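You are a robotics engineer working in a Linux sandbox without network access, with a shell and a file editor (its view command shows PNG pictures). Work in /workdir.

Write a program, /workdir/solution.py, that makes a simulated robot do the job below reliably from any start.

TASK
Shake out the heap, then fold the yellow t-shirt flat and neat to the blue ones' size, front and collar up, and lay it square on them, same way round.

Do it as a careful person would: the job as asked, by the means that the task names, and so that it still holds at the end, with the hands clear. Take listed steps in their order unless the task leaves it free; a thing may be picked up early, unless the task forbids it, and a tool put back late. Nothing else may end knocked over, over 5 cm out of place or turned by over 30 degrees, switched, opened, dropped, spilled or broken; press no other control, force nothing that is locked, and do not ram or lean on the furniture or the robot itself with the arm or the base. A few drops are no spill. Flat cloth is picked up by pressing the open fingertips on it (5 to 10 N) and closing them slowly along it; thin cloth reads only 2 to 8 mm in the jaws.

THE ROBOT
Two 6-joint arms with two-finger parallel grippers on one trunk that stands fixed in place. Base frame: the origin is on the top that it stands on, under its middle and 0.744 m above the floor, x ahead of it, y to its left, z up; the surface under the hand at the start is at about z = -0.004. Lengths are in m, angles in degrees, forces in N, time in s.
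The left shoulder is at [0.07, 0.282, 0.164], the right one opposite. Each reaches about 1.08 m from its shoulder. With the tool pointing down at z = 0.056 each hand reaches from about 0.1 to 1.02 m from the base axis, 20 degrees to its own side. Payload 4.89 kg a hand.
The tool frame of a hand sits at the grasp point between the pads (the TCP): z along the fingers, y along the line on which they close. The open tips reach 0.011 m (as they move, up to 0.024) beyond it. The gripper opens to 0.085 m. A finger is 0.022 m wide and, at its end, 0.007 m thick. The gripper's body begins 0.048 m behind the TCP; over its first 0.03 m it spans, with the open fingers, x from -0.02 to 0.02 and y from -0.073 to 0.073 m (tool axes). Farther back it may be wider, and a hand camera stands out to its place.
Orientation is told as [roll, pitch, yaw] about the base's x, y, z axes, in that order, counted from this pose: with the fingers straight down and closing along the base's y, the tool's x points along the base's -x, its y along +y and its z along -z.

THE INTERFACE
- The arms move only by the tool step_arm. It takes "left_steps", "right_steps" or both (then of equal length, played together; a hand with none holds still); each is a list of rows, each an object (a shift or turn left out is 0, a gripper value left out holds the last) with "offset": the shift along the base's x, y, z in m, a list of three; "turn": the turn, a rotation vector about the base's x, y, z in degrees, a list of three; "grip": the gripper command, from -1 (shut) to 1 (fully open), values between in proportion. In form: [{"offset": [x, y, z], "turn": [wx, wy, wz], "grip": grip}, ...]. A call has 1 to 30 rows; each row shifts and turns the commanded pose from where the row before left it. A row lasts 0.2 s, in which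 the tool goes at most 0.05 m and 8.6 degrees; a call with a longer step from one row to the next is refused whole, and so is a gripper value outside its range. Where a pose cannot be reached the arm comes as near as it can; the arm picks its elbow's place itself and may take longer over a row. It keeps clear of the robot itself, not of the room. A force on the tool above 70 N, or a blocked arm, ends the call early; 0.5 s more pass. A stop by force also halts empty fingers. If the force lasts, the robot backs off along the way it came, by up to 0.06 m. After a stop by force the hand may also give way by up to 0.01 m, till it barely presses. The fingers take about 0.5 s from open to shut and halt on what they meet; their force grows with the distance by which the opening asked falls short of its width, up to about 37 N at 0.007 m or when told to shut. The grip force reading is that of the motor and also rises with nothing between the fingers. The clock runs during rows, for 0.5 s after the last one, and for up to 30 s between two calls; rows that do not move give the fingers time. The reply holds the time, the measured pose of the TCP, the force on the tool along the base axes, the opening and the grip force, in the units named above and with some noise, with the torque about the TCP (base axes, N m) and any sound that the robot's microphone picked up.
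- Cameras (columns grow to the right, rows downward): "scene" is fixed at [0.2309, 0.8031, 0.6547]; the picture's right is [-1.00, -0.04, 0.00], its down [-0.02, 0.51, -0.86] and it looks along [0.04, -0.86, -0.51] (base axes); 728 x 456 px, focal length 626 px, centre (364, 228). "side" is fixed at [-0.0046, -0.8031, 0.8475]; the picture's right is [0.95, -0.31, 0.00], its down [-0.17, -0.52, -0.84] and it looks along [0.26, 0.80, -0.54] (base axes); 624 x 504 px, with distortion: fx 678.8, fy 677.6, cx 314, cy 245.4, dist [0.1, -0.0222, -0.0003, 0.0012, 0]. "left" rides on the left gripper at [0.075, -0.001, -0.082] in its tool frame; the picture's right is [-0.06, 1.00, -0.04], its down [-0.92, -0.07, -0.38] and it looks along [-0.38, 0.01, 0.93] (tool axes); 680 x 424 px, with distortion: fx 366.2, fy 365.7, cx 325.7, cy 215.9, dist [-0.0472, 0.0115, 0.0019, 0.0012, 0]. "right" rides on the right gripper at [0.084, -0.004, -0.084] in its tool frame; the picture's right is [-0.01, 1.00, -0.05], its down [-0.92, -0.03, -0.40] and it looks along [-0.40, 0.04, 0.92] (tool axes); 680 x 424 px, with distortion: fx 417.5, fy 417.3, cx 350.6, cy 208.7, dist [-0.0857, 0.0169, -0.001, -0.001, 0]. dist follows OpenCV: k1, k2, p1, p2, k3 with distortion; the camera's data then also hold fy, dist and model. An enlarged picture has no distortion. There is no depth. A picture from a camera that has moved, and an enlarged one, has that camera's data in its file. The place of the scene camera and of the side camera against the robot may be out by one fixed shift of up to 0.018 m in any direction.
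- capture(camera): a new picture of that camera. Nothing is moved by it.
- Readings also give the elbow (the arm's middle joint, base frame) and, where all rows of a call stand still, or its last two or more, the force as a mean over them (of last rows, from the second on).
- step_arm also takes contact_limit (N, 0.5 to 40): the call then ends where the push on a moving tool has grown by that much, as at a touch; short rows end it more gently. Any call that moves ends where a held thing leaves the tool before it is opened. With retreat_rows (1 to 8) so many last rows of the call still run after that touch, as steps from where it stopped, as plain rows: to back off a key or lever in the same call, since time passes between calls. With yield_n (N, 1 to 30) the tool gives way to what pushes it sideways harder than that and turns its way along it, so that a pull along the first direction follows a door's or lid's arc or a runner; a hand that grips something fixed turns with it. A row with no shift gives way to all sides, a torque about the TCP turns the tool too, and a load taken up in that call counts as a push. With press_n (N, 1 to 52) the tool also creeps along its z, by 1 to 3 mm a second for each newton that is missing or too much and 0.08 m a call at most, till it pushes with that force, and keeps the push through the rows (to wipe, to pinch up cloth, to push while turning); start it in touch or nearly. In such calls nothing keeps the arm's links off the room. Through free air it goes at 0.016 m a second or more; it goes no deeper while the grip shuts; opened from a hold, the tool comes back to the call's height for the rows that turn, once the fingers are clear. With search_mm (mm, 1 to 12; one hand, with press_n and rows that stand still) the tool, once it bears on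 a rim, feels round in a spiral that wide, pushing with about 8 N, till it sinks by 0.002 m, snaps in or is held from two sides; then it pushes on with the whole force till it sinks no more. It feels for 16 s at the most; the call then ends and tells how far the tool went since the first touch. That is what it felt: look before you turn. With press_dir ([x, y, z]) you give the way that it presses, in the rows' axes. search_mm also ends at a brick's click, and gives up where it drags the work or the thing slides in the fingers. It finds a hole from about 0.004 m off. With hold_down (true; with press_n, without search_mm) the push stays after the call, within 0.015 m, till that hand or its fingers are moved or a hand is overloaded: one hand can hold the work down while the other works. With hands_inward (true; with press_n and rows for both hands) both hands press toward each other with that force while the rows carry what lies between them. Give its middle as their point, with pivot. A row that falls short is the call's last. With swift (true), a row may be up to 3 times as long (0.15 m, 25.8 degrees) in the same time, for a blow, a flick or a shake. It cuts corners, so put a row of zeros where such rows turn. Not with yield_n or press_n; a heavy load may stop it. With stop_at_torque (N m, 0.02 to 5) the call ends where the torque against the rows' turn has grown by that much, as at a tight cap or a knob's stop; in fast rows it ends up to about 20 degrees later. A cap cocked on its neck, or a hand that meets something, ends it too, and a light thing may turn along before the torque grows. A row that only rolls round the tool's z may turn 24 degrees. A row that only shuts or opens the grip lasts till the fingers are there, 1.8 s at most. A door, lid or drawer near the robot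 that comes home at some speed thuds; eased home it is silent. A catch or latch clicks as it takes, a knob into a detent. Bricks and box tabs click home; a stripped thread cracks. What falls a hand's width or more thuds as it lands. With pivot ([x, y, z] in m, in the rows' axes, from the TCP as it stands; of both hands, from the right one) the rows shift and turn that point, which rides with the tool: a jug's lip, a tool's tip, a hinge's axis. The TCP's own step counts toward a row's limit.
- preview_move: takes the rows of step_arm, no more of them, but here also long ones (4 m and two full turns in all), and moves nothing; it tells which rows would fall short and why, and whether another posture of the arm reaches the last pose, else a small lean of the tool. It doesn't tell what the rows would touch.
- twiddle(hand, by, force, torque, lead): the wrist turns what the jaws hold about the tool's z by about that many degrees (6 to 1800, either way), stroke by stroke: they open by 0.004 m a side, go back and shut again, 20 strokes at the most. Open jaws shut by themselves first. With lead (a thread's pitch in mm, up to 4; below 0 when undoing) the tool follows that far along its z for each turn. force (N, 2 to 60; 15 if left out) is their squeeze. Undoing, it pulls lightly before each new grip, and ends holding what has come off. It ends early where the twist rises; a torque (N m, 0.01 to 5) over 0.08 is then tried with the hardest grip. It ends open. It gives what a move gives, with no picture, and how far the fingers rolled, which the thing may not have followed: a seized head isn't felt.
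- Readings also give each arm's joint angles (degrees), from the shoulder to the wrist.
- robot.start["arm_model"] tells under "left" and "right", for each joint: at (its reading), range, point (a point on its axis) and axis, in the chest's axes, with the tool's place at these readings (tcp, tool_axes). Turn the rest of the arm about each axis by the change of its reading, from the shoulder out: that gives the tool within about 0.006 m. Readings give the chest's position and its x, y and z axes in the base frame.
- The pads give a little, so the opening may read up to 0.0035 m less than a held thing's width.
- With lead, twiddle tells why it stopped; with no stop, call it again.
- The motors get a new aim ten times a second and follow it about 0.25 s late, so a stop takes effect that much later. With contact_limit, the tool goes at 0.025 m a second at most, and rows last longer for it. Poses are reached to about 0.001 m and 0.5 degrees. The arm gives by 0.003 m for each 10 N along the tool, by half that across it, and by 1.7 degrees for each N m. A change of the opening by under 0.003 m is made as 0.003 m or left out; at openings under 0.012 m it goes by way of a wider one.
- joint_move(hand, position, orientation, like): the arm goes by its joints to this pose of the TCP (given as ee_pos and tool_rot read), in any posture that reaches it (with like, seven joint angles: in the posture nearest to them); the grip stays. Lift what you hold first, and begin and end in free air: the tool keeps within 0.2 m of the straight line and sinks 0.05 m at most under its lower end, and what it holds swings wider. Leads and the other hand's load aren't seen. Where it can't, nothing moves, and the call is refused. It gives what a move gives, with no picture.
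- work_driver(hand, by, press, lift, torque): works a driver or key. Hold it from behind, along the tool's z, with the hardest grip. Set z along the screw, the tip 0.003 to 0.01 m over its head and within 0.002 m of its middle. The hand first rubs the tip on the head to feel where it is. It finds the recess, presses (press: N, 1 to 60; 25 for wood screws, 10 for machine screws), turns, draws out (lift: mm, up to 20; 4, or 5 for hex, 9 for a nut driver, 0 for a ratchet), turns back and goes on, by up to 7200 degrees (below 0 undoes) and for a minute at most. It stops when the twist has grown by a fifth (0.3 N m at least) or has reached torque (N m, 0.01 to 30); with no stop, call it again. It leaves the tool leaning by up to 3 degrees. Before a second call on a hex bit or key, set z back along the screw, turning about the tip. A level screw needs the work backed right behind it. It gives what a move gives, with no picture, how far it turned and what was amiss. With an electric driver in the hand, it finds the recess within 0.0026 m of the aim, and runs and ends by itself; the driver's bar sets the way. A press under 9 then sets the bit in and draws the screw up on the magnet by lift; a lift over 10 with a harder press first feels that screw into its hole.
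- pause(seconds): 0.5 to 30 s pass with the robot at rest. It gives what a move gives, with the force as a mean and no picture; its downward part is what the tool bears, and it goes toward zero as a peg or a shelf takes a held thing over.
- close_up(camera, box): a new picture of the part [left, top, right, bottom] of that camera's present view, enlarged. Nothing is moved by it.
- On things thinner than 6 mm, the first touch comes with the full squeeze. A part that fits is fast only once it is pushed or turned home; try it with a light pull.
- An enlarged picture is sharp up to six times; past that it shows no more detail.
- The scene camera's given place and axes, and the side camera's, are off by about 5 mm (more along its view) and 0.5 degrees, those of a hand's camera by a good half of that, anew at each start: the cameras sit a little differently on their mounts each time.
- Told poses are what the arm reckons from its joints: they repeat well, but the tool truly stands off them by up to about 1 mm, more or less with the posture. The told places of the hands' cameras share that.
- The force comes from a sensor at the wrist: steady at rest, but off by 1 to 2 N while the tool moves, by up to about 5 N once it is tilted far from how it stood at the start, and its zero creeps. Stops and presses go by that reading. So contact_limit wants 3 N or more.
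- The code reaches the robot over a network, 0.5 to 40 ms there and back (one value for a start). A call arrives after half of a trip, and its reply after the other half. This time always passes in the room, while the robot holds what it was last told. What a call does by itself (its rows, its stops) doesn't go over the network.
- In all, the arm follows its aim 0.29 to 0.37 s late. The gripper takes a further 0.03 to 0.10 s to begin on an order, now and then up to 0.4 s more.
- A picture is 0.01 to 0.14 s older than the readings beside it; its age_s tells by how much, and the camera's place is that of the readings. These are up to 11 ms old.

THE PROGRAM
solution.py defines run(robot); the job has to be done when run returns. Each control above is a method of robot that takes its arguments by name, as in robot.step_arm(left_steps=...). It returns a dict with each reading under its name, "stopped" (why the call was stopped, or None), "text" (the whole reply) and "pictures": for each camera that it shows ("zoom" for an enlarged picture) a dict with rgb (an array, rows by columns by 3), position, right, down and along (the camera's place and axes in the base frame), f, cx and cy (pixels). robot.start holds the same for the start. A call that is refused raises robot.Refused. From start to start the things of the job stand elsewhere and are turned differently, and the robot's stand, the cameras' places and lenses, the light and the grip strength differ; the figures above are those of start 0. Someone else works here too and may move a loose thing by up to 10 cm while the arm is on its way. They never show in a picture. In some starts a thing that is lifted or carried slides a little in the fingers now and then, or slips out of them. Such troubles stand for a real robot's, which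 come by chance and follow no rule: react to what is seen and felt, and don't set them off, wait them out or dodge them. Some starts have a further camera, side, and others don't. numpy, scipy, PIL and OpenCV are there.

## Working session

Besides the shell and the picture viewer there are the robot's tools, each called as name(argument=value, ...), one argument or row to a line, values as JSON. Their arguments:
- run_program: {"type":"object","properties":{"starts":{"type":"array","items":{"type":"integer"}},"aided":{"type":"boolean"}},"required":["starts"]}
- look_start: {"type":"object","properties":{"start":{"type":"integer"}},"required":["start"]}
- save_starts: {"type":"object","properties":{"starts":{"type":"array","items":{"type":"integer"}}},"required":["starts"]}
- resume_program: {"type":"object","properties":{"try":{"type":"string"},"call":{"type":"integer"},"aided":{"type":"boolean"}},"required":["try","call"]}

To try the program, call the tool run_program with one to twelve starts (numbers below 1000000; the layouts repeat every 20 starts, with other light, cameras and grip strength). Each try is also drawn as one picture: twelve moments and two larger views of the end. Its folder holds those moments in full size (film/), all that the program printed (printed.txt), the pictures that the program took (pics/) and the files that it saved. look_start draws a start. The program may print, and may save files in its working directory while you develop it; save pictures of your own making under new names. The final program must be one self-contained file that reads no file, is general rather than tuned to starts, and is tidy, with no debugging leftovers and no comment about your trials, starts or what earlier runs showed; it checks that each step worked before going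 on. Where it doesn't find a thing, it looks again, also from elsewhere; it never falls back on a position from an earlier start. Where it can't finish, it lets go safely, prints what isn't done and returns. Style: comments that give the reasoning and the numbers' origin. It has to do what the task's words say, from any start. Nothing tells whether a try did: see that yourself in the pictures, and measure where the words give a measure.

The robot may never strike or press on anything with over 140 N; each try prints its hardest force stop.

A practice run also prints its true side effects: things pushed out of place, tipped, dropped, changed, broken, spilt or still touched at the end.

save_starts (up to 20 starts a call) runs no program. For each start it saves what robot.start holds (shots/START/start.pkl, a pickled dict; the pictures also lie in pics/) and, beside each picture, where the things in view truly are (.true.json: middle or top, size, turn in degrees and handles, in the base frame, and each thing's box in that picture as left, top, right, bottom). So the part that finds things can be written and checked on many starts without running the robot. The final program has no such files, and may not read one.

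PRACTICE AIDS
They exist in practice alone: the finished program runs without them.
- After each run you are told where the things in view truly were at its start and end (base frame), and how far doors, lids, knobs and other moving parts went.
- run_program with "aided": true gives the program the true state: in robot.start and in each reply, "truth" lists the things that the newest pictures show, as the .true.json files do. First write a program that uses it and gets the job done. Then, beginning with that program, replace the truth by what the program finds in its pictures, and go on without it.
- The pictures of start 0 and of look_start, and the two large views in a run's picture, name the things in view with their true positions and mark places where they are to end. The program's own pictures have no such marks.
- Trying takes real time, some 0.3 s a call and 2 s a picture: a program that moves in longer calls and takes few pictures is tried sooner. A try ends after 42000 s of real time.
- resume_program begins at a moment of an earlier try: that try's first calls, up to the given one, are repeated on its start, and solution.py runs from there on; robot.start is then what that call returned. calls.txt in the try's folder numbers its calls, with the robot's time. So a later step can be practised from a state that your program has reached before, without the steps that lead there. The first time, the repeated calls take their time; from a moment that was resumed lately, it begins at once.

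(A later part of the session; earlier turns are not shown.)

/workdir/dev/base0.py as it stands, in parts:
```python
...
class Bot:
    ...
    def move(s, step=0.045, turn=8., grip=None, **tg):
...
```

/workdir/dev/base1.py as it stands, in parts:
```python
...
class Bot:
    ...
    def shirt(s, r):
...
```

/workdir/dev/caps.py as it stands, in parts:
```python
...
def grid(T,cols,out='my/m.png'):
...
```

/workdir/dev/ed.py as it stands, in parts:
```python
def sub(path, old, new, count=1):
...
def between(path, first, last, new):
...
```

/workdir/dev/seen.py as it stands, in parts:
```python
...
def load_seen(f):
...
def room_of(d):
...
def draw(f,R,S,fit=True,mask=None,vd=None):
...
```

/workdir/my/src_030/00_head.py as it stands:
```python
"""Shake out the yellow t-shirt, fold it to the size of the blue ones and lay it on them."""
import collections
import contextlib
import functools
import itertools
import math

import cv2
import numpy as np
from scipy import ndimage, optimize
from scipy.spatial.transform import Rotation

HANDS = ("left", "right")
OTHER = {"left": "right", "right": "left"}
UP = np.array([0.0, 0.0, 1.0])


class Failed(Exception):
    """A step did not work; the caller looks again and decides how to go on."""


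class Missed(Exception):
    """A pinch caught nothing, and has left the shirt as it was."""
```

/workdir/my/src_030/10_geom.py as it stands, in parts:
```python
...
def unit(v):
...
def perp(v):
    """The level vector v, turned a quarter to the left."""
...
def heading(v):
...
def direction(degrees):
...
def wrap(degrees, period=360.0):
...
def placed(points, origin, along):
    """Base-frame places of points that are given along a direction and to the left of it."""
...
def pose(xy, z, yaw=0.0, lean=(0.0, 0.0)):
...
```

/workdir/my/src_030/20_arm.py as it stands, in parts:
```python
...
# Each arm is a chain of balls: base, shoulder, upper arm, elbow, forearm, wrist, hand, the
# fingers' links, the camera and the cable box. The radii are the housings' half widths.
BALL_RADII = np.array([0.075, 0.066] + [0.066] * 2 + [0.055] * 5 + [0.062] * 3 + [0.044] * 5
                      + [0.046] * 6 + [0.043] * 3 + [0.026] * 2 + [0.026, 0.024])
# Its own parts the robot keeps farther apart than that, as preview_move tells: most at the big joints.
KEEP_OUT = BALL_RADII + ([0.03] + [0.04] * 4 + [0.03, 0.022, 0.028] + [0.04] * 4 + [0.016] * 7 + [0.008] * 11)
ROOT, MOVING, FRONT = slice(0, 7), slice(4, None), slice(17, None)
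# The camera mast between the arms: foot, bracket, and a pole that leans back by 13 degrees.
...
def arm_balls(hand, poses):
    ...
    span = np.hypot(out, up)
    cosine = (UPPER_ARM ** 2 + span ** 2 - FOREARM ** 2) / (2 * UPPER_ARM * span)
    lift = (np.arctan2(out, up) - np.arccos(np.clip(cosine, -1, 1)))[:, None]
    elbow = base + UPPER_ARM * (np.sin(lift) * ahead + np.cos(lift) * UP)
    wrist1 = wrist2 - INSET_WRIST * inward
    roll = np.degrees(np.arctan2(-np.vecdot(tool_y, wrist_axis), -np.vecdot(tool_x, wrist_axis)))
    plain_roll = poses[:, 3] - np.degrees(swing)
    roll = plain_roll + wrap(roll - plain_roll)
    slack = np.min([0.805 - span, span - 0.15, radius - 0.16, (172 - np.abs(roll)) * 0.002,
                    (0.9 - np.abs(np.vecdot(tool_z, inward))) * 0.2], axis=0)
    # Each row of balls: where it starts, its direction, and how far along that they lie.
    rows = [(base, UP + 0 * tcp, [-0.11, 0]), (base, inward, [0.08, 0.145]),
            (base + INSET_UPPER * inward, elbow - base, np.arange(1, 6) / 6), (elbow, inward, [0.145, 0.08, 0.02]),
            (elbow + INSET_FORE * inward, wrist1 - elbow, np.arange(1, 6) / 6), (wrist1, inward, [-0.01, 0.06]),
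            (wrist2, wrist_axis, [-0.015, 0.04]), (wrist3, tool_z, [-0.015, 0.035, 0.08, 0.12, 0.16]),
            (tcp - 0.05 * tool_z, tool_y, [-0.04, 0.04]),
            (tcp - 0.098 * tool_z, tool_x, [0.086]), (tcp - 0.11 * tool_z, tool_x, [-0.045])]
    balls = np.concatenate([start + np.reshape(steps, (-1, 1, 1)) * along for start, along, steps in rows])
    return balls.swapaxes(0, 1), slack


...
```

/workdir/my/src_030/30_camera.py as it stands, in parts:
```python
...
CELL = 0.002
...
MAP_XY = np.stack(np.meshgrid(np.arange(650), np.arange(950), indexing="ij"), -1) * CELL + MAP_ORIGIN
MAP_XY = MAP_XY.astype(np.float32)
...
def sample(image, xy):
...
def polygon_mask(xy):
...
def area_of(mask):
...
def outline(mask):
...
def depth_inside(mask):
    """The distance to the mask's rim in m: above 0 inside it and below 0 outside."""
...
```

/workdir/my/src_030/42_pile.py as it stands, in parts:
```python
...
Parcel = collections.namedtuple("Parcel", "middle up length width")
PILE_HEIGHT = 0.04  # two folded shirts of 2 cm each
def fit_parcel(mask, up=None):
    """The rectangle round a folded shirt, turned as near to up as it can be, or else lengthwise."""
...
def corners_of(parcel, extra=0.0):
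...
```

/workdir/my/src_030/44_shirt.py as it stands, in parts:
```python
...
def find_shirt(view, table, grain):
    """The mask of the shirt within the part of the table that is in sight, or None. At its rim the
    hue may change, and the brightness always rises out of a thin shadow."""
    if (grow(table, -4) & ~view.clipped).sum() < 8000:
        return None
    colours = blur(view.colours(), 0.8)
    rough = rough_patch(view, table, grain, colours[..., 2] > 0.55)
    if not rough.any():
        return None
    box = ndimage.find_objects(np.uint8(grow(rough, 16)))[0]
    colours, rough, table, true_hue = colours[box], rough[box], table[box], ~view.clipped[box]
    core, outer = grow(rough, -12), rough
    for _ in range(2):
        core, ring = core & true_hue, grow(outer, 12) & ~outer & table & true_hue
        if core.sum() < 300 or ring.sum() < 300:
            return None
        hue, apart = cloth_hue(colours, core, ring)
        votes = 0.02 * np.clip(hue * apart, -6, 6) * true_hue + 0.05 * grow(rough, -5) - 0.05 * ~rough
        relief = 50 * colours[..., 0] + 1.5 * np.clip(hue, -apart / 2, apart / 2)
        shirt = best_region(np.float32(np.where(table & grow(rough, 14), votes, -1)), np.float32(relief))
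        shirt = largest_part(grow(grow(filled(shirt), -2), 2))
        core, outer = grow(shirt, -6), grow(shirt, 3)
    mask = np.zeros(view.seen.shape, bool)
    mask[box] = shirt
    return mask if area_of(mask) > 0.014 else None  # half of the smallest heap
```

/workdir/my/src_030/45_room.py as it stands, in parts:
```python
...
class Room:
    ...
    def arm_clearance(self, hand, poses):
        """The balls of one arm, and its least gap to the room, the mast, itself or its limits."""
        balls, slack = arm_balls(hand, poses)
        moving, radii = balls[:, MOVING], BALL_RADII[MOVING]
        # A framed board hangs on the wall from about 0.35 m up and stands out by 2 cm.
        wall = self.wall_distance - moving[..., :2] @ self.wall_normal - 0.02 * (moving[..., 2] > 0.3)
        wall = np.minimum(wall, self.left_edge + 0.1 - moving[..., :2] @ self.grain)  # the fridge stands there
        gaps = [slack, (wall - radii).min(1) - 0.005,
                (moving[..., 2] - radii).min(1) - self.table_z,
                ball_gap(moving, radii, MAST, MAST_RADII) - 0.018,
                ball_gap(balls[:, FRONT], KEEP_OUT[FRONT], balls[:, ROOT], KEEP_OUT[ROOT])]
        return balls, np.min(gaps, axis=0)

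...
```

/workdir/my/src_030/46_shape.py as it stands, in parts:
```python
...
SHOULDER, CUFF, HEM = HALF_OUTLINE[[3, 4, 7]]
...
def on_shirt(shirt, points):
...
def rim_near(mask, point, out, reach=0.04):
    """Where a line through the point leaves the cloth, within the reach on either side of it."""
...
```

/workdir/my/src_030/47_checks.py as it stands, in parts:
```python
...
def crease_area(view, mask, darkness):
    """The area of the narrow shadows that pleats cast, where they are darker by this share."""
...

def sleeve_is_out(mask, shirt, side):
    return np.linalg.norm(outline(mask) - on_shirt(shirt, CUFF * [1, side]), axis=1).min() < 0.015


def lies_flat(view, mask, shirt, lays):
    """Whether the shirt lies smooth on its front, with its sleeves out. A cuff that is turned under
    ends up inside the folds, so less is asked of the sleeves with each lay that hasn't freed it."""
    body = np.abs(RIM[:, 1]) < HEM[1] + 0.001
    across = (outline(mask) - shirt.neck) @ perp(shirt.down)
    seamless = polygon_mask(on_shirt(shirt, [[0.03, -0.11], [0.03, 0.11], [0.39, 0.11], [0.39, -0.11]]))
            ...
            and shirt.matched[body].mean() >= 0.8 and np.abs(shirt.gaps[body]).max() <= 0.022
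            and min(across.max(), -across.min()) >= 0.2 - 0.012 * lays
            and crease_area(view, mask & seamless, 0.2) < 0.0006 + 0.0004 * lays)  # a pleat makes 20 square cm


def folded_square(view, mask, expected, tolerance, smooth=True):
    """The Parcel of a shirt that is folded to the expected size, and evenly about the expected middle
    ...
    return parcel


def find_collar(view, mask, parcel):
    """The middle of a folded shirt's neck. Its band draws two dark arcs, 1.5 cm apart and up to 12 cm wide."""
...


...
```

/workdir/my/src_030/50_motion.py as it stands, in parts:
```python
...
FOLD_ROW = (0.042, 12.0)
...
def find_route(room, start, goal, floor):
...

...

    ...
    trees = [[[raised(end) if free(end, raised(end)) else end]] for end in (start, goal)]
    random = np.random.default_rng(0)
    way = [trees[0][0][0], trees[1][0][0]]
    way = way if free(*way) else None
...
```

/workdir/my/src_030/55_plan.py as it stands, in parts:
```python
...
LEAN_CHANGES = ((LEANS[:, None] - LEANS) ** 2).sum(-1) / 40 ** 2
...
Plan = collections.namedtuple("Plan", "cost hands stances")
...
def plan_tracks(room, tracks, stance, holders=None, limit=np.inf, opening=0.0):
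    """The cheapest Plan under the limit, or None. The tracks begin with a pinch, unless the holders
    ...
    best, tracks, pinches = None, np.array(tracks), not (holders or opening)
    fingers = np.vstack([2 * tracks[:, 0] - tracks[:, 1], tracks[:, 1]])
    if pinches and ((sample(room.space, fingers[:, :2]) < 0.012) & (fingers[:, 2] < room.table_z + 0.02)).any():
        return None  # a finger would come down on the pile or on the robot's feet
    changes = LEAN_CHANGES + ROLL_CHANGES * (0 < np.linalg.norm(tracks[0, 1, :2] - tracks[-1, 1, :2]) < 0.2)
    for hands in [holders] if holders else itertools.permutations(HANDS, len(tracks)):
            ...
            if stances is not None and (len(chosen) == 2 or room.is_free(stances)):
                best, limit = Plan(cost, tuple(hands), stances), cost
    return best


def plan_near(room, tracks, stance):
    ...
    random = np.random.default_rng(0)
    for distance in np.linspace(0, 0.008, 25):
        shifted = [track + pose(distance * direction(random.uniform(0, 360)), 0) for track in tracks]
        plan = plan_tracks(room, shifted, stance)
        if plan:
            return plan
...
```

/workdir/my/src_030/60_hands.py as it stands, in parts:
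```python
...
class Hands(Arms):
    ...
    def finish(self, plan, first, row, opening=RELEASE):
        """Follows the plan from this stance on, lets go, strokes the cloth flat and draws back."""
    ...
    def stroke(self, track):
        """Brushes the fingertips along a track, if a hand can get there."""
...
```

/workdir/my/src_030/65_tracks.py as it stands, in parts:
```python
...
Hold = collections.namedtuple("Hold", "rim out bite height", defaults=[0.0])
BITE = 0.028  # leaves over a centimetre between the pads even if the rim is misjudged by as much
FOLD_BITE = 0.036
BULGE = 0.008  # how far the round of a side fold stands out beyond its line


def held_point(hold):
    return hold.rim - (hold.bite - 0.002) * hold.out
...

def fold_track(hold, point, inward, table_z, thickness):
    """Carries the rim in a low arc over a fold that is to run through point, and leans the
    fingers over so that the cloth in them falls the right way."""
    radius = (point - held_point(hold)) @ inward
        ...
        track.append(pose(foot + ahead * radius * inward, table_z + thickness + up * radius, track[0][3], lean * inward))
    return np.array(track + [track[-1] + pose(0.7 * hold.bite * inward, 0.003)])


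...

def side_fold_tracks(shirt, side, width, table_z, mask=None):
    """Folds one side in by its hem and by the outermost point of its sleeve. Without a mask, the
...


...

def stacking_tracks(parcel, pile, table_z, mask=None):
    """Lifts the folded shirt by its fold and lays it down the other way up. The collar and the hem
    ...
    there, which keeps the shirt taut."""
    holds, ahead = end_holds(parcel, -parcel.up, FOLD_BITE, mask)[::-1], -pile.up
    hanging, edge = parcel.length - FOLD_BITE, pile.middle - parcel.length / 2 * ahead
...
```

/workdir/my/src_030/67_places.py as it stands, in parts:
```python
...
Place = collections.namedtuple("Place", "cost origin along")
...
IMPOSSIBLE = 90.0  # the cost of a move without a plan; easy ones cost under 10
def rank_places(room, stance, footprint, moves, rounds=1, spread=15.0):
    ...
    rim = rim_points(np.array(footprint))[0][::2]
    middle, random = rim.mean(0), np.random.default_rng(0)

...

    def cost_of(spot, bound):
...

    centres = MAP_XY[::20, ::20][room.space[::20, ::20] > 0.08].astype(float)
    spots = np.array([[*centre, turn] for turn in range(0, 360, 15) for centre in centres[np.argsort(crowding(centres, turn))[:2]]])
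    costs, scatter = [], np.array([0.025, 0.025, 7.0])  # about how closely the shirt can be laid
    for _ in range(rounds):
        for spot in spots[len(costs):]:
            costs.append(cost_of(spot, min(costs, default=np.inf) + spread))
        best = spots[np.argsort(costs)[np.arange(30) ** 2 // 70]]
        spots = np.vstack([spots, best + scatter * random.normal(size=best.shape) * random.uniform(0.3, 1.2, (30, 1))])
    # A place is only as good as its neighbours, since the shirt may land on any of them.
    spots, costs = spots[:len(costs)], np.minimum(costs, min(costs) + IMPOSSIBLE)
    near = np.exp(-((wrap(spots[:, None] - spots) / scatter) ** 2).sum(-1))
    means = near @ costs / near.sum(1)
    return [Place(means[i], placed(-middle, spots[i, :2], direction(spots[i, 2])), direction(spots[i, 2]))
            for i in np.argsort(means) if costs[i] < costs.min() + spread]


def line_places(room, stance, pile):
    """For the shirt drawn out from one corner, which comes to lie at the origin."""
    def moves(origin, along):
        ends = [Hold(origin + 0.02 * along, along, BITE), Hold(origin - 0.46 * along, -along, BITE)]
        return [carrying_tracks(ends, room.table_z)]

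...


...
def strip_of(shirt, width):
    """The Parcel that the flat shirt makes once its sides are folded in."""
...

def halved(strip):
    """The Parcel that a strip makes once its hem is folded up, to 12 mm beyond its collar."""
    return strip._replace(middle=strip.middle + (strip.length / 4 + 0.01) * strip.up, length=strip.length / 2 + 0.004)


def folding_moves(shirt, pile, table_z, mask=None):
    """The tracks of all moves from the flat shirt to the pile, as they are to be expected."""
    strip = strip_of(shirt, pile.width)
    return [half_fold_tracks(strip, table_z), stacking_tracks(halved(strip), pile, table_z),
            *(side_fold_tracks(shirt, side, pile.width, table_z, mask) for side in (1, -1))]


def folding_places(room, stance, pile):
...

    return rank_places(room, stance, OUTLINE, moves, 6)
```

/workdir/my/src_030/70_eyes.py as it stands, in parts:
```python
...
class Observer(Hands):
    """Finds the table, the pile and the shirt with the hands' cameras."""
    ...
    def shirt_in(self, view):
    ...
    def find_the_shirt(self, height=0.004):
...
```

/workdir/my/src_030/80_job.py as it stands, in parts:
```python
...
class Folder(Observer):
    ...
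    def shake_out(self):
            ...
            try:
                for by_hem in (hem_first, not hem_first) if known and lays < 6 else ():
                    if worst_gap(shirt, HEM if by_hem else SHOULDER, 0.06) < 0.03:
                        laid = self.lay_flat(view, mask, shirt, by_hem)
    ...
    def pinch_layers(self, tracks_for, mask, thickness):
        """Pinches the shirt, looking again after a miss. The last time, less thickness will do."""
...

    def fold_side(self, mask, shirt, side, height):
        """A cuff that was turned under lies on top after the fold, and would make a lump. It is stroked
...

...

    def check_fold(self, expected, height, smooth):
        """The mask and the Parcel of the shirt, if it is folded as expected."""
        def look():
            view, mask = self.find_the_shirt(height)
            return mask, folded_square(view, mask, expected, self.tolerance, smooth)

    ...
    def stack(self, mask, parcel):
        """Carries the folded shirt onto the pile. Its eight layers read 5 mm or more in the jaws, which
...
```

```bash
cd /workdir && (time python3 dev/t20.py 1 4 8 3 13 > my/t20_before.txt; cat my/t20_before.txt) 2>&1 | cut -c1-220 && cat > /tmp/e1.py <<'E'
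exec(open('/workdir/dev/ed.py').read())
f='src/20_arm.py'
sub(f,"""# fingers' links, the camera and the cable box. The radii are the housings' half widths.""","""# fingers' links, the camera, the cable box and the fingertips. The radii are the housings' half widths.""")
sub(f,"[0.026] * 2 + [0.026, 0.024])","[0.026] * 2 + [0.026, 0.024] + [0.012] * 2)")
sub(f,"+ [0.016] * 7 + [0.008] * 11)","+ [0.016] * 7\n                         + [0.008] * 11 + [0.024] * 2)")
sub(f,"""(172 - np.abs(roll)) * 0.002,
                    (0.9""","""(172 - np.abs(roll)) * 0.002,
                    (150 - np.abs(np.degrees(swing))) * 0.002, (0.9""")
sub(f,"""            (tcp - 0.05 * tool_z, tool_y, [-0.04, 0.04]),
            (tcp - 0.098 * tool_z, tool_x, [0.086]), (tcp - 0.11 * tool_z, tool_x, [-0.045])]""","""            (tcp - 0.05 * tool_z, tool_y, [-0.04, 0.04]), (tcp - 0.098 * tool_z, tool_x, [0.086]),
            (tcp - 0.11 * tool_z, tool_x, [-0.045]), (tcp, tool_y, [-0.035, 0.035])]""")
f='src/45_room.py'
sub(f,"(moving[..., 2] - radii).min(1) - self.table_z,","(moving[..., 2] - radii)[:, :-2].min(1) - self.table_z,  # the fingertips may touch it")
f='src/00_head.py'
sub(f,"UP = np.array([0.0, 0.0, 1.0])\n","UP = np.array([0.0, 0.0, 1.0])\nRANDOM = np.random.default_rng(0)\n")
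f='src/50_motion.py'
sub(f,"    random = np.random.default_rng(0)\n","")
sub(f,"random.","RANDOM.",99)
f='src/55_plan.py'
between(f,"    fingers = np.vstack([2 * tracks","    changes = LEAN_CHANGES","""    # Near the table the fingers keep off the pile and the robot's feet. Their links are 2 cm wider than
    # their tips, and would nudge the pile.
    fingers = np.vstack([2 * tracks[:, 0] - tracks[:, 1], *tracks])
    gap = sample(room.space, fingers[:, :2])[fingers[:, 2] < room.table_z + PILE_HEIGHT].min(initial=0.035)
    if gap < 0.012:
        return None
    crowding = ((0.035 - gap) / 0.005) ** 2
    limit -= crowding
""")
sub(f,"Plan(cost, tuple(hands), stances), cost","Plan(cost + crowding, tuple(hands), stances), cost")
between(f,"    random = np.random.default_rng(0)\n    for distance","        plan = plan_tracks(room, shifted","""    for distance in np.linspace(0, 0.008, 25):
        shifted = np.array(tracks)
        shifted[..., :2] += distance * direction(shifted[..., 3] + RANDOM.uniform(0, 360, (len(tracks), 1)))
""")
f='src/67_places.py'
sub(f,"middle, random = rim.mean(0), np.random.default_rng(0)","middle = rim.mean(0)")
sub(f,"random.","RANDOM.",99)
between(f,"def halved","def folding_moves",'''def halved(strip):
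    """The Parcel that a strip makes once its hem is folded up. The round of the fold takes 2 mm off."""
    length = (strip.length + OVERLAP) / 2 - 0.002
    return strip._replace(middle=strip.middle + (strip.length / 2 + OVERLAP - length / 2) * strip.up, length=length)


''')
sub(f,"side_fold_tracks(shirt, side, pile.width, table_z, mask)","side_fold_tracks(shirt, side, pile.width, table_z, 0.0, mask)")
f='src/65_tracks.py'
sub(f,"beyond its line\n","""beyond its line
TAPER = 0.007  # each side goes in this much farther at the hem, which flares out when the shirt is lifted
OVERLAP = 0.018  # the hem is laid so far beyond the collar; lifting the shirt rolls it back under it
""")
sub(f,'''def fold_track(hold, point, inward, table_z, thickness):
    """Carries the rim in a low arc over a fold that is to run through point, and leans the
    fingers over so that the cloth in them falls the right way."""''','''def fold_track(hold, point, inward, table_z, thickness, beneath=0.0):
    """Carries the rim in a low arc over a fold of this thickness that is to run through point, and onto
    what lies beneath. The fingers lean over so that the cloth in them falls the right way."""''')
sub(f,"""    return np.array(track + [track[-1] +""","""    track[-1][2] += beneath
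    return np.array(track + [track[-1] +""")
between(f,"def side_fold_tracks","def stacking_tracks",'''def side_fold_tracks(shirt, side, width, table_z, beneath, mask=None):
    """Folds one side in by its hem and by the outermost point of its sleeve. Without a mask, the
    shirt is taken to lie just as its outline does; that serves to foresee the move."""
    out = side * perp(shirt.down)
    hem, sleeve = on_shirt(shirt, np.array([HEM - [0.02, 0], CUFF]) * [1, side])
    if mask is not None:
        rim = outline(mask)
        hem, sleeve = rim_near(mask, hem, out), rim_near(mask, rim[rim @ out > (rim @ out).max() - 0.012].mean(0), out)
    line = shirt.neck + (width / 2 - BULGE) * out
    return [fold_track(Hold(hem, out, BITE), line - TAPER * out, -out, table_z, 0.014),
            fold_track(Hold(sleeve, out, BITE), line, -out, table_z, 0.014, beneath)]


def cuff_track(shirt, side, width, top, tuck):
    """Strokes over a cuff that is turned back by tuck, on a sleeve that is folded in. The fingers rise
    toward the end, so that they leave the cuff behind."""
    out = side * perp(shirt.down)
    bend = on_shirt(shirt, [CUFF[0], 0]) + (width - 2 * BULGE - CUFF[1] * shirt.size + tuck) * out
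    return [pose(bend + before * out, top + up, heading(out))
            for before, up in ((tuck + 0.015, 0.045), (tuck + 0.015, 0), (0.025, 0), (-0.035, 0.016))]


def end_holds(parcel, inset, bite, mask):
    """Holds inside both corners of the end away from the collar, equally far from the middle."""
    ends = placed([[-parcel.length / 2, side * (parcel.width / 2 - inset)] for side in (1, -1)], parcel.middle, parcel.up)
    rims = ends if mask is None else [rim_near(mask, end, -parcel.up) for end in ends]
    return [Hold(rim, -parcel.up, np.clip(bite + (end - rim) @ parcel.up, 0.02, 0.06)) for rim, end in zip(rims, ends)]


def half_fold_tracks(strip, table_z, mask=None):
    """Folds the hem up to the collar, along the line through the middles of the strip's two halves."""
    if mask is not None:
        upper = (MAP_XY[mask] - strip.middle) @ strip.up > 0
        top, bottom = MAP_XY[mask][upper].mean(0, float), MAP_XY[mask][~upper].mean(0, float)
        up = unit(top - bottom)
        strip = strip._replace(middle=top + (strip.middle - top) @ up * up, up=up)
    line = strip.middle + (OVERLAP / 2 + 0.006) * strip.up  # the round stands out by 6 mm
    return [fold_track(hold, line, strip.up, table_z, 0.022) for hold in end_holds(strip, 0.018 + TAPER, BITE, mask)]


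''')
sub(f,"end_holds(parcel, -parcel.up, FOLD_BITE, mask)[::-1]","end_holds(parcel, 0.021, FOLD_BITE, mask)")
f='src/47_checks.py'
between(f,"def sleeve_is_out","def lies_flat",'''def tuck_of(mask, shirt, side):
    """How much of the sleeve on this side is turned under."""
    cuff, out = on_shirt(shirt, CUFF * [1, side]), side * perp(shirt.down)
    return (cuff - rim_near(mask, cuff, out, 0.15)) @ out


''')
sub(f,"0.2 - 0.012 * lays","0.195 - 0.004 * lays")
between(f,"def folded_square","def find_collar",'''def folded_square(view, mask, expected, tolerance, finished=True):
    """The Parcel of a shirt that is folded to the expected size, and evenly about the expected middle
    line. Raises Failed if it isn't. Before the last fold, an error in the length is yet to be halved,
    the hem is narrower than the collar's end, and the sleeves cast shadows."""
    parcel = fit_parcel(mask, expected.up)
    if max(abs(parcel.length - expected.length) / (1 if finished else 2), abs(parcel.width - expected.width)) > tolerance:
        raise Failed(f"the folded shirt measures {parcel.length:.3f} by {parcel.width:.3f} m, "
                     f"not {expected.length:.3f} by {expected.width:.3f} m")
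    if abs((parcel.middle - expected.middle) @ perp(expected.up)) > tolerance:
        raise Failed("the folded shirt lies too far to one side")
    if (mask & ~polygon_mask(corners_of(parcel, 0.013))).any():  # the task allows 1.5 cm
        raise Failed("something sticks out of the folded shirt")
    if area_of(mask) < (0.9 if finished else 0.86) * parcel.length * parcel.width:  # the shoulders leave 5 % empty
        raise Failed("the folded shirt isn't square")
    if finished and crease_area(view, mask, 0.25) > tolerance / 12:  # a crumpled hem makes 40 square cm
        raise Failed("the folded shirt isn't smooth")
    return parcel


''')
f='src/80_job.py'
between(f,"    def fold_side","    def check_fold",'''    def fold_side(self, mask, shirt, side, beneath):
        """A cuff that was turned under lies on top after the fold, and would make a lump. It is stroked
        out just over the layers beneath it; much lower, the fingers would drag the shirt along."""
        table_z, width, tuck = self.room.table_z, self.pile.width, tuck_of(mask, shirt, side)
        plan = self.pinch_layers(functools.partial(side_fold_tracks, shirt, side, width, table_z, beneath), mask, 0.0012)
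        self.finish(plan, 3, FOLD_ROW, 0.04)
        if tuck > 0.018:
            self.stroke(cuff_track(shirt, side, width, table_z + beneath + 0.014, tuck))

    def fold(self, mask, shirt):
        """Both sides go in over the back, then the hem goes up to the collar. Two layers of cloth
        read at least 1.5 mm in the jaws, and four layers 2.1 mm."""
        self.tolerance += 0.002  # so that the shirt gets onto the pile in the end, even if not at its best
        first = max((1, -1), key=functools.partial(tuck_of, mask, shirt))
        self.fold_side(mask, shirt, first, 0.0)
        self.fold_side(self.find_the_shirt(0.007)[1], shirt, -first, 0.009)  # onto the first sleeve
        mask, strip = self.check_fold(strip_of(shirt, self.pile.width), 0.007, finished=False)
        plan = self.pinch_layers(functools.partial(half_fold_tracks, strip, self.room.table_z), mask, 0.0021)
        self.finish(plan, 3, FOLD_ROW)
        return self.check_fold(halved(strip), 0.012, finished=True)

''')
sub(f,"expected, height, smooth):","expected, height, finished):")
sub(f,"self.tolerance, smooth)","self.tolerance, finished)")
sub(f,"""            try:
                for by_hem in (hem_first, not hem_first) if known and lays < 6 else ():""","""            # One that stays narrow is twisted, and has to be hung up by a corner again.
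            hopeful = known and lays < (6 if area_of(mask) > 0.12 else 2)
            try:
                for by_hem in (hem_first, not hem_first) if hopeful else ():""")
E
python3 /tmp/e1.py && (time python3 dev/t20.py 1 4 8 3 13) 2>&1 | cut -c1-220
```

```text
real	1m8.178s
user	1m57.293s
sys	0m0.164s
1 pile [ 0.37 -0.07] -36 cpu 14 n 22 | 133 [0.47 0.33] -149 gap -0.004 [28, 19, 10, 23] [1. 1. 1. 1.] | 133 [0.46 0.33] -147 gap -0.004 [28, 27, 10, 16] [0.9 1.  0.9 1. ]
4 pile [ 0.29 -0.27] 12 cpu 23 n 24 | 60 [ 0.37 -0.14] 118 gap -0.002 [16, 19, 3, 3] [1. 1. 1. 1.] | 61 [ 0.38 -0.14] 119 gap -0.002 [16, 19, 3, 3] [1. 1. 1. 1.]
8 pile [ 0.44 -0.32] 56 cpu 20 n 7 | 51 [ 0.38 -0.21] 110 gap -0.017 [7, 5, 5, 3] [1. 1. 1. 1.] | 52 [ 0.37 -0.21] 107 gap -0.008 [8, 4, 4, 3] [1. 1. 1. 1.]
3 pile [ 0.4  -0.35] 4 cpu 21 n 87 | 25 [ 0.39 -0.23] 102 gap 0.019 [8, 5, 2, 2] [1. 1. 1. 1.] | 25 [ 0.17 -0.  ] -10 gap 0.034 [10, 5, 2, 2] [1.  1.  1.  0.9]
13 pile [ 0.32 -0.26] -20 cpu 25 n 115 | 24 [ 0.34 -0.1 ] 67 gap 0.063 [4, 16, 1, 1] [1. 1. 1. 1.] | 24 [ 0.35 -0.1 ] 65 gap 0.061 [4, 16, 1, 1] [1. 1. 1. 1.]
1 pile [ 0.37 -0.07] -36 cpu 15 n 14 | 151 [0.47 0.28] -151 gap -0.029 [38, 19, 17, 11] [0.9 1.  0.8 1. ] | 152 [0.47 0.28] -151 gap -0.023 [38, 19, 11, 10] [0.6 1.  0.8 1. ]
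4 pile [ 0.29 -0.27] 12 cpu 24 n 38 | 89 [ 0.19 -0.05] 61 gap 0.034 [28, 25, 10, 9] [1.  1.  0.8 1. ] | 90 [ 0.19 -0.05] 62 gap 0.038 [28, 25, 16, 10] [1.  1.  0.9 1. ]
8 pile [ 0.44 -0.32] 56 cpu 17 n 3 | 124 [ 0.37 -0.18] 110 gap 0.015 [39, 4, 5, 2] [0.4 1.  1.  1. ] | 126 [ 0.38 -0.17] 112 gap 0.025 [31, 4, 5, 9] [0.2 1.  1.  0.8]
3 pile [ 0.4  -0.35] 4 cpu 20 n 82 | 28 [ 0.38 -0.19] 96 gap 0.059 [16, 6, 2, 2] [1. 1. 1. 1.] | 29 [ 0.39 -0.2 ] 97 gap 0.049 [11, 6, 2, 2] [1. 1. 1. 1.]
13 pile [ 0.32 -0.26] -20 cpu 25 n 126 | 21 [ 0.37 -0.09] 72 gap 0.078 [6, 12, 2, 1] [1. 1. 1. 1.] | 21 [ 0.36 -0.09] 68 gap 0.075 [4, 12, 2, 1] [1. 1. 1. 1.]

real	1m5.366s
user	1m53.938s
sys	0m0.148s
```

```bash
cd /workdir && cat > /tmp/e2.py <<'E'
exec(open('/workdir/dev/ed.py').read())
f='src/55_plan.py'
between(f,"    # Near the table the fingers","    limit -= crowding","""    # No finger may come down on the pile or the robot's feet. Within 3.5 cm, their links may nudge the pile.
    fingers = np.concatenate([2 * tracks[:, :1] - tracks[:, 1:2], tracks], 1)
    gaps = np.where(fingers[..., 2] < room.table_z + PILE_HEIGHT, sample(room.space, fingers[..., :2]), np.inf)
    if gaps[:, :3].min() < 0.012:
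        return None
    crowding = (max(0.035 - gaps.min(), 0) / 0.007) ** 2
""")
E
python3 /tmp/e2.py; (time python3 dev/t20.py 1 4 8 ) 2>&1 | cut -c1-220; sed -i 's/0.018 + TAPER, BITE/0.021, BITE/' src/65_tracks.py;  python3 dev/t20.py 1 4 8 | cut -c1-220; sed -i 's/strip, 0.021, BITE/strip, 0.018 + TAPER, BITE/' src/65_tracks.py; python3 dev/seen.py 3 0.45 1 runs/030_start108/seen_066* runs/030_start104/seen_064* runs/030_start101/seen_12*
```

```text
1 pile [ 0.37 -0.07] -36 cpu 16 n 12 | 139 [0.49 0.24] -155 gap -0.045 [37, 22, 17, 9] [0.8 1.  0.8 1. ] | 147 [0.47 0.28] -151 gap -0.029 [38, 19, 12, 11] [0.9 1.  0.6 1. ]
4 pile [ 0.29 -0.27] 12 cpu 22 n 35 | 87 [ 0.18 -0.05] 57 gap 0.039 [30, 25, 12, 9] [1. 1. 1. 1.] | 87 [ 0.19 -0.07] 59 gap 0.031 [33, 25, 10, 8] [1. 1. 1. 1.]
8 pile [ 0.44 -0.32] 56 cpu 17 n 17 | 90 [ 0.38 -0.19] 114 gap 0.010 [30, 5, 5, 4] [0.5 1.  1.  1. ] | 91 [ 0.38 -0.19] 112 gap 0.010 [34, 5, 3, 2] [1.  1.  1.  0.9]

real	0m39.131s
user	1m3.579s
sys	0m0.187s
1 pile [ 0.37 -0.07] -36 cpu 15 n 19 | 142 [0.48 0.32] -149 gap -0.011 [41, 19, 13, 17] [1.  1.  0.9 1. ] | 142 [0.47 0.32] -148 gap -0.010 [33, 19, 11, 17] [0.8 1.  0.8 1. ]
4 pile [ 0.29 -0.27] 12 cpu 25 n 57 | 91 [ 0.2  -0.05] 63 gap 0.038 [32, 25, 12, 9] [1.  1.  0.8 1. ] | 91 [ 0.19 -0.09] 63 gap 0.012 [32, 19, 13, 9] [1.  1.  0.5 1. ]
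8 pile [ 0.44 -0.32] 56 cpu 27 n 20 | 130 [0.33 0.25] -107 gap 0.031 [45, 5, 13, 26] [1.  1.  1.  0.5] | 130 [0.32 0.24] -106 gap 0.028 [46, 4, 13, 25] [1.  1.  0.6 0.8]
```

View /workdir/my/m.png

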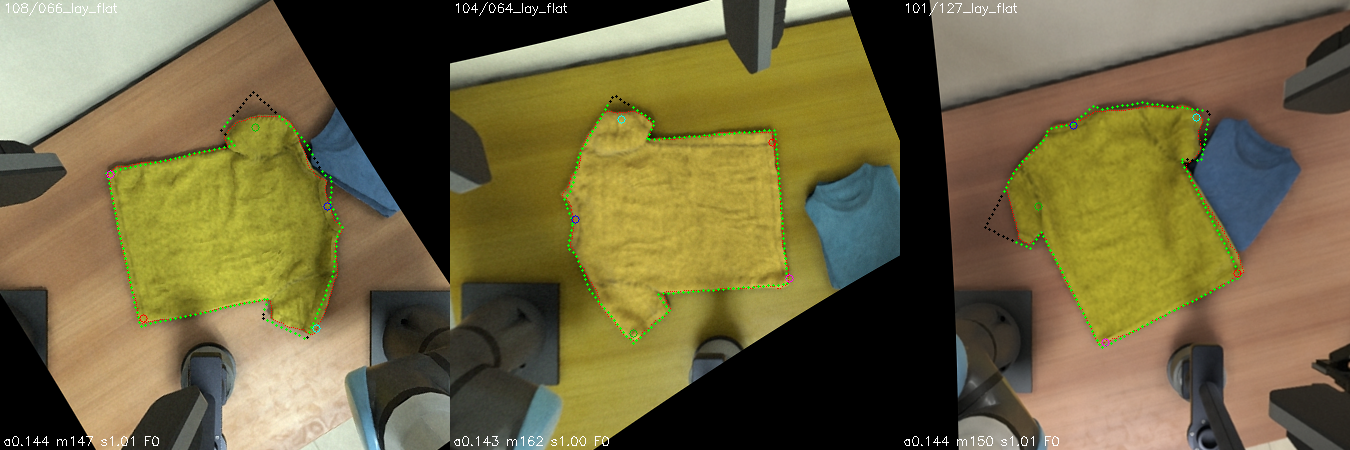

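```bash
cd /workdir && cat > /tmp/e3.py <<'E'
exec(open('/workdir/dev/ed.py').read())
sub('src/55_plan.py',"0) / 0.007) ** 2","0) / 0.01) ** 2")
f='src/67_places.py'
between(f,"    centres = MAP_XY[::20","def line_places",'''    centres = MAP_XY[::20, ::20][room.space[::20, ::20] > 0.08].astype(float)
    roomiest = np.stack([np.insert(centres[np.argsort(crowding(centres, turn))], 2, turn, 1) for turn in range(0, 360, 15)], 1)
    spots, fresh, costs = roomiest[0], np.zeros((0, 3)), []
    scatter = np.array([0.025, 0.025, 7.0])  # about how closely the shirt can be laid
    for done in range(1, rounds + 1):
        spots = np.vstack([spots, roomiest[done % len(roomiest)], fresh])
        for spot in spots[len(costs):]:
            costs.append(cost_of(spot, min(costs, default=np.inf) + spread))
        # A place is only as good as its neighbours, since the shirt may land on any of them.
        near = np.exp(-((wrap(spots[:, None] - spots) / scatter) ** 2).sum(-1))
        means = near @ np.minimum(costs, min(costs) + IMPOSSIBLE) / near.sum(1)
        if means.min() < 6 * done:  # the harder the best place is, the longer the search goes on
            break
        fresh = spots[np.argsort(means)[np.arange(24) ** 2 // 40]]
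        fresh += scatter * RANDOM.normal(size=fresh.shape) * RANDOM.uniform(0.3, 1.2, (24, 1))
    return [Place(means[i], placed(-middle, spots[i, :2], direction(spots[i, 2])), direction(spots[i, 2]))
            for i in np.argsort(means) if costs[i] < min(costs) + spread]


''')
sub(f,"OUTLINE, moves, 6)","OUTLINE, moves, 20, 30.0)")
E
python3 /tmp/e3.py; (time python3 dev/t20.py 1 4 8 8 13 3 ) 2>&1 | cut -c1-220
```

```text
1 pile [ 0.37 -0.07] -36 cpu 63 n 136 | 133 [0.47 0.32] -149 gap -0.008 [38, 19, 12, 23] [1. 1. 1. 1.] | 133 [0.47 0.32] -148 gap -0.012 [45, 19, 11, 16] [0.9 1.  0.8 1. ]
4 pile [ 0.29 -0.27] 12 cpu 50 n 182 | 69 [ 0.39 -0.11] 124 gap 0.025 [25, 21, 4, 3] [1. 1. 1. 1.] | 69 [ 0.38 -0.11] 122 gap 0.023 [27, 21, 4, 3] [1. 1. 1. 1.]
8 pile [ 0.44 -0.32] 56 cpu 43 n 90 | 65 [ 0.38 -0.2 ] 109 gap -0.001 [29, 4, 3, 2] [1. 1. 1. 1.] | 66 [ 0.38 -0.2 ] 109 gap -0.007 [27, 5, 5, 3] [1. 1. 1. 1.]
8 pile [ 0.44 -0.32] 56 cpu 40 n 111 | 65 [ 0.37 -0.2 ] 108 gap 0.002 [31, 4, 3, 2] [0.9 1.  1.  1. ] | 65 [ 0.37 -0.19] 109 gap 0.008 [29, 4, 5, 2] [1. 1. 1. 1.]
13 pile [ 0.32 -0.26] -20 cpu 27 n 116 | 21 [ 0.36 -0.09] 67 gap 0.071 [4, 12, 2, 1] [1. 1. 1. 1.] | 21 [ 0.35 -0.09] 65 gap 0.069 [4, 12, 2, 1] [1. 1. 1. 1.]
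3 pile [ 0.4  -0.35] 4 cpu 25 n 94 | 26 [ 0.4  -0.19] 110 gap 0.046 [5, 7, 2, 2] [1. 1. 1. 1.] | 26 [ 0.4 -0.2] 109 gap 0.043 [5, 7, 2, 2] [1. 1. 1. 1.]

real	2m16.398s
user	4m24.524s
sys	0m0.392s
```

```bash
cd /workdir && cat > dev/t48.py <<'E'
# masks found by the present source against the saved ones
exec(open('/workdir/dev/seen.py').read().split("if __name__")[0])
from multiprocessing import Pool
cv2.setNumThreads(1)
def remask(v,d):
    o=Observer.__new__(Observer); o.room=room_of(d); o.pile=Parcel(*d['pile']); o.pile_moved=False
    return o.shirt_in(v)
def job(f):
    v,m,d=load_seen(f); n=remask(v,d)
    if n is None: return 9,f,None
    return max(-depth_inside(m)[n].min(),-depth_inside(n)[m].min()),f,np.packbits(n)
if __name__=='__main__':
    with Pool(2) as p: R=sorted(p.map(job,sys.argv[1:]),key=lambda r:-r[0])
    T=[]; print(np.array([r[0] for r in R[:40]]))
    for e,f,n in R[:9]:
        print(round(e,3),f); vd=load_seen(f); r=np.ptp(outline(vd[1]),axis=0).max()/2+0.06; S=300*CELL/2/r
        T+=[draw(f,r,S,False,vd=vd),draw(f,r,S,False,vd=vd,mask=np.unpackbits(n)[:MAP_XY[...,0].size].reshape(MAP_XY.shape[:2])>0)]
    grid(T,6)
E
sed -i 's/np.clip(hue \* apart, -6, 6)/np.clip(hue * apart, -6, 15)/' src/44_shirt.py; time python3 dev/t48.py runs/030_*/seen_*yellow*
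```

```text
[0.028 0.021 0.02  0.015 0.012 0.01  0.01  0.01  0.01  0.01  0.009 0.009 0.008 0.008 0.008 0.008 0.006 0.006 0.006 0.006 0.004 0.004 0.004 0.004 0.004 0.004 0.003 0.003 0.003 0.003 0.003 0.003 0.002
 0.002 0.002 0.002 0.002 0.002 0.002 0.002]
0.028 runs/030_start111/seen_095_yellow_fold.pkl
0.021 runs/030_start116/seen_006_yellow_.pkl
0.02 runs/030_start105/seen_064_yellow_lay_flat.pkl
0.015 runs/030_start116/seen_020_yellow_free_the_hands.pkl
0.012 runs/030_start105/seen_116_yellow_stack.pkl
0.01 runs/030_start106/seen_085_yellow_fold.pkl
0.01 runs/030_start108/seen_010_yellow_.pkl
0.01 runs/030_start112/seen_103_yellow_fold.pkl
0.01 runs/030_start113/seen_095_yellow_draw_out.pkl
real	0m37.844s
user	1m12.468s
sys	0m1.597s
```

View /workdir/my/m.png

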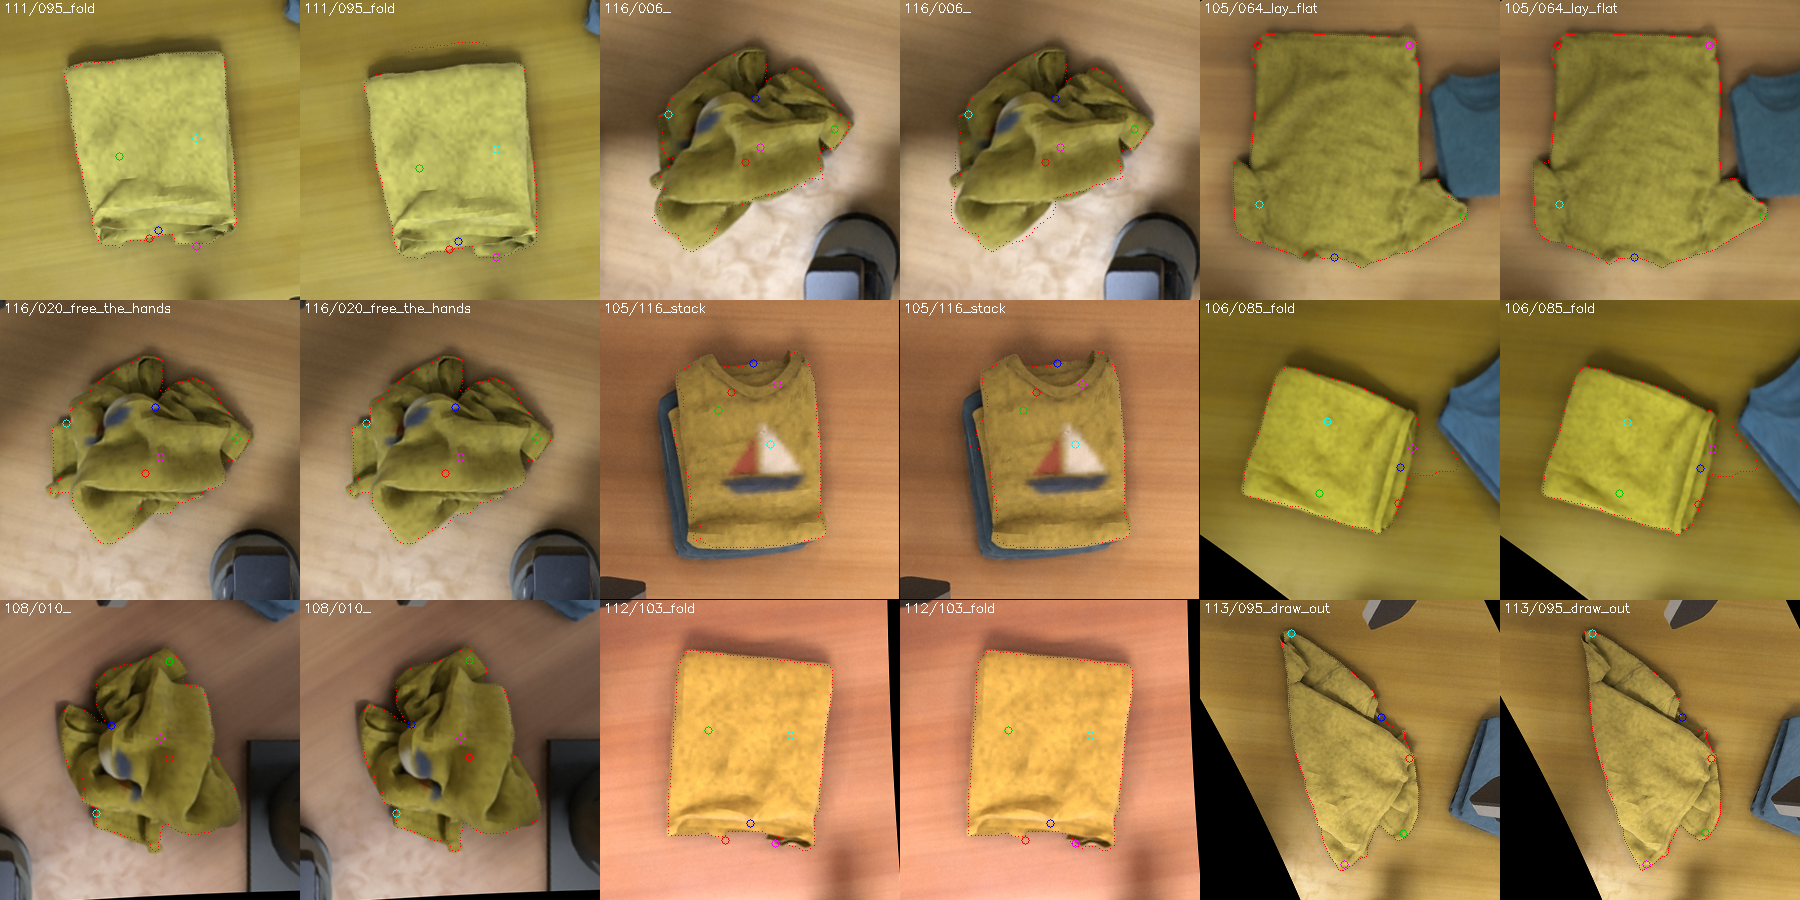

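```bash
cd /workdir && sed -i 's/np.clip(hue \* apart, -6, 15)/np.clip(hue * apart, -15, 15)/' src/44_shirt.py; time python3 dev/t48.py runs/030_*/seen_*yellow*
```

```text
[0.03  0.018 0.012 0.012 0.012 0.01  0.01  0.009 0.009 0.009 0.009 0.008 0.008 0.008 0.008 0.006 0.006 0.006 0.006 0.004 0.004 0.004 0.004 0.003 0.003 0.003 0.003 0.003 0.003 0.003 0.002 0.002 0.002
 0.002 0.002 0.002 0.002 0.002 0.002 0.002]
0.03 runs/030_start116/seen_112_yellow_draw_out.pkl
0.018 runs/030_start105/seen_064_yellow_lay_flat.pkl
0.012 runs/030_start105/seen_116_yellow_stack.pkl
0.012 runs/030_start111/seen_095_yellow_fold.pkl
0.012 runs/030_start116/seen_006_yellow_.pkl
0.01 runs/030_start116/seen_029_yellow_draw_out.pkl
0.01 runs/030_start113/seen_095_yellow_draw_out.pkl
0.009 runs/030_start108/seen_010_yellow_.pkl
0.009 runs/030_start108/seen_055_yellow_spread_by_ends.pkl
real	0m40.756s
user	1m17.120s
sys	0m1.825s
```

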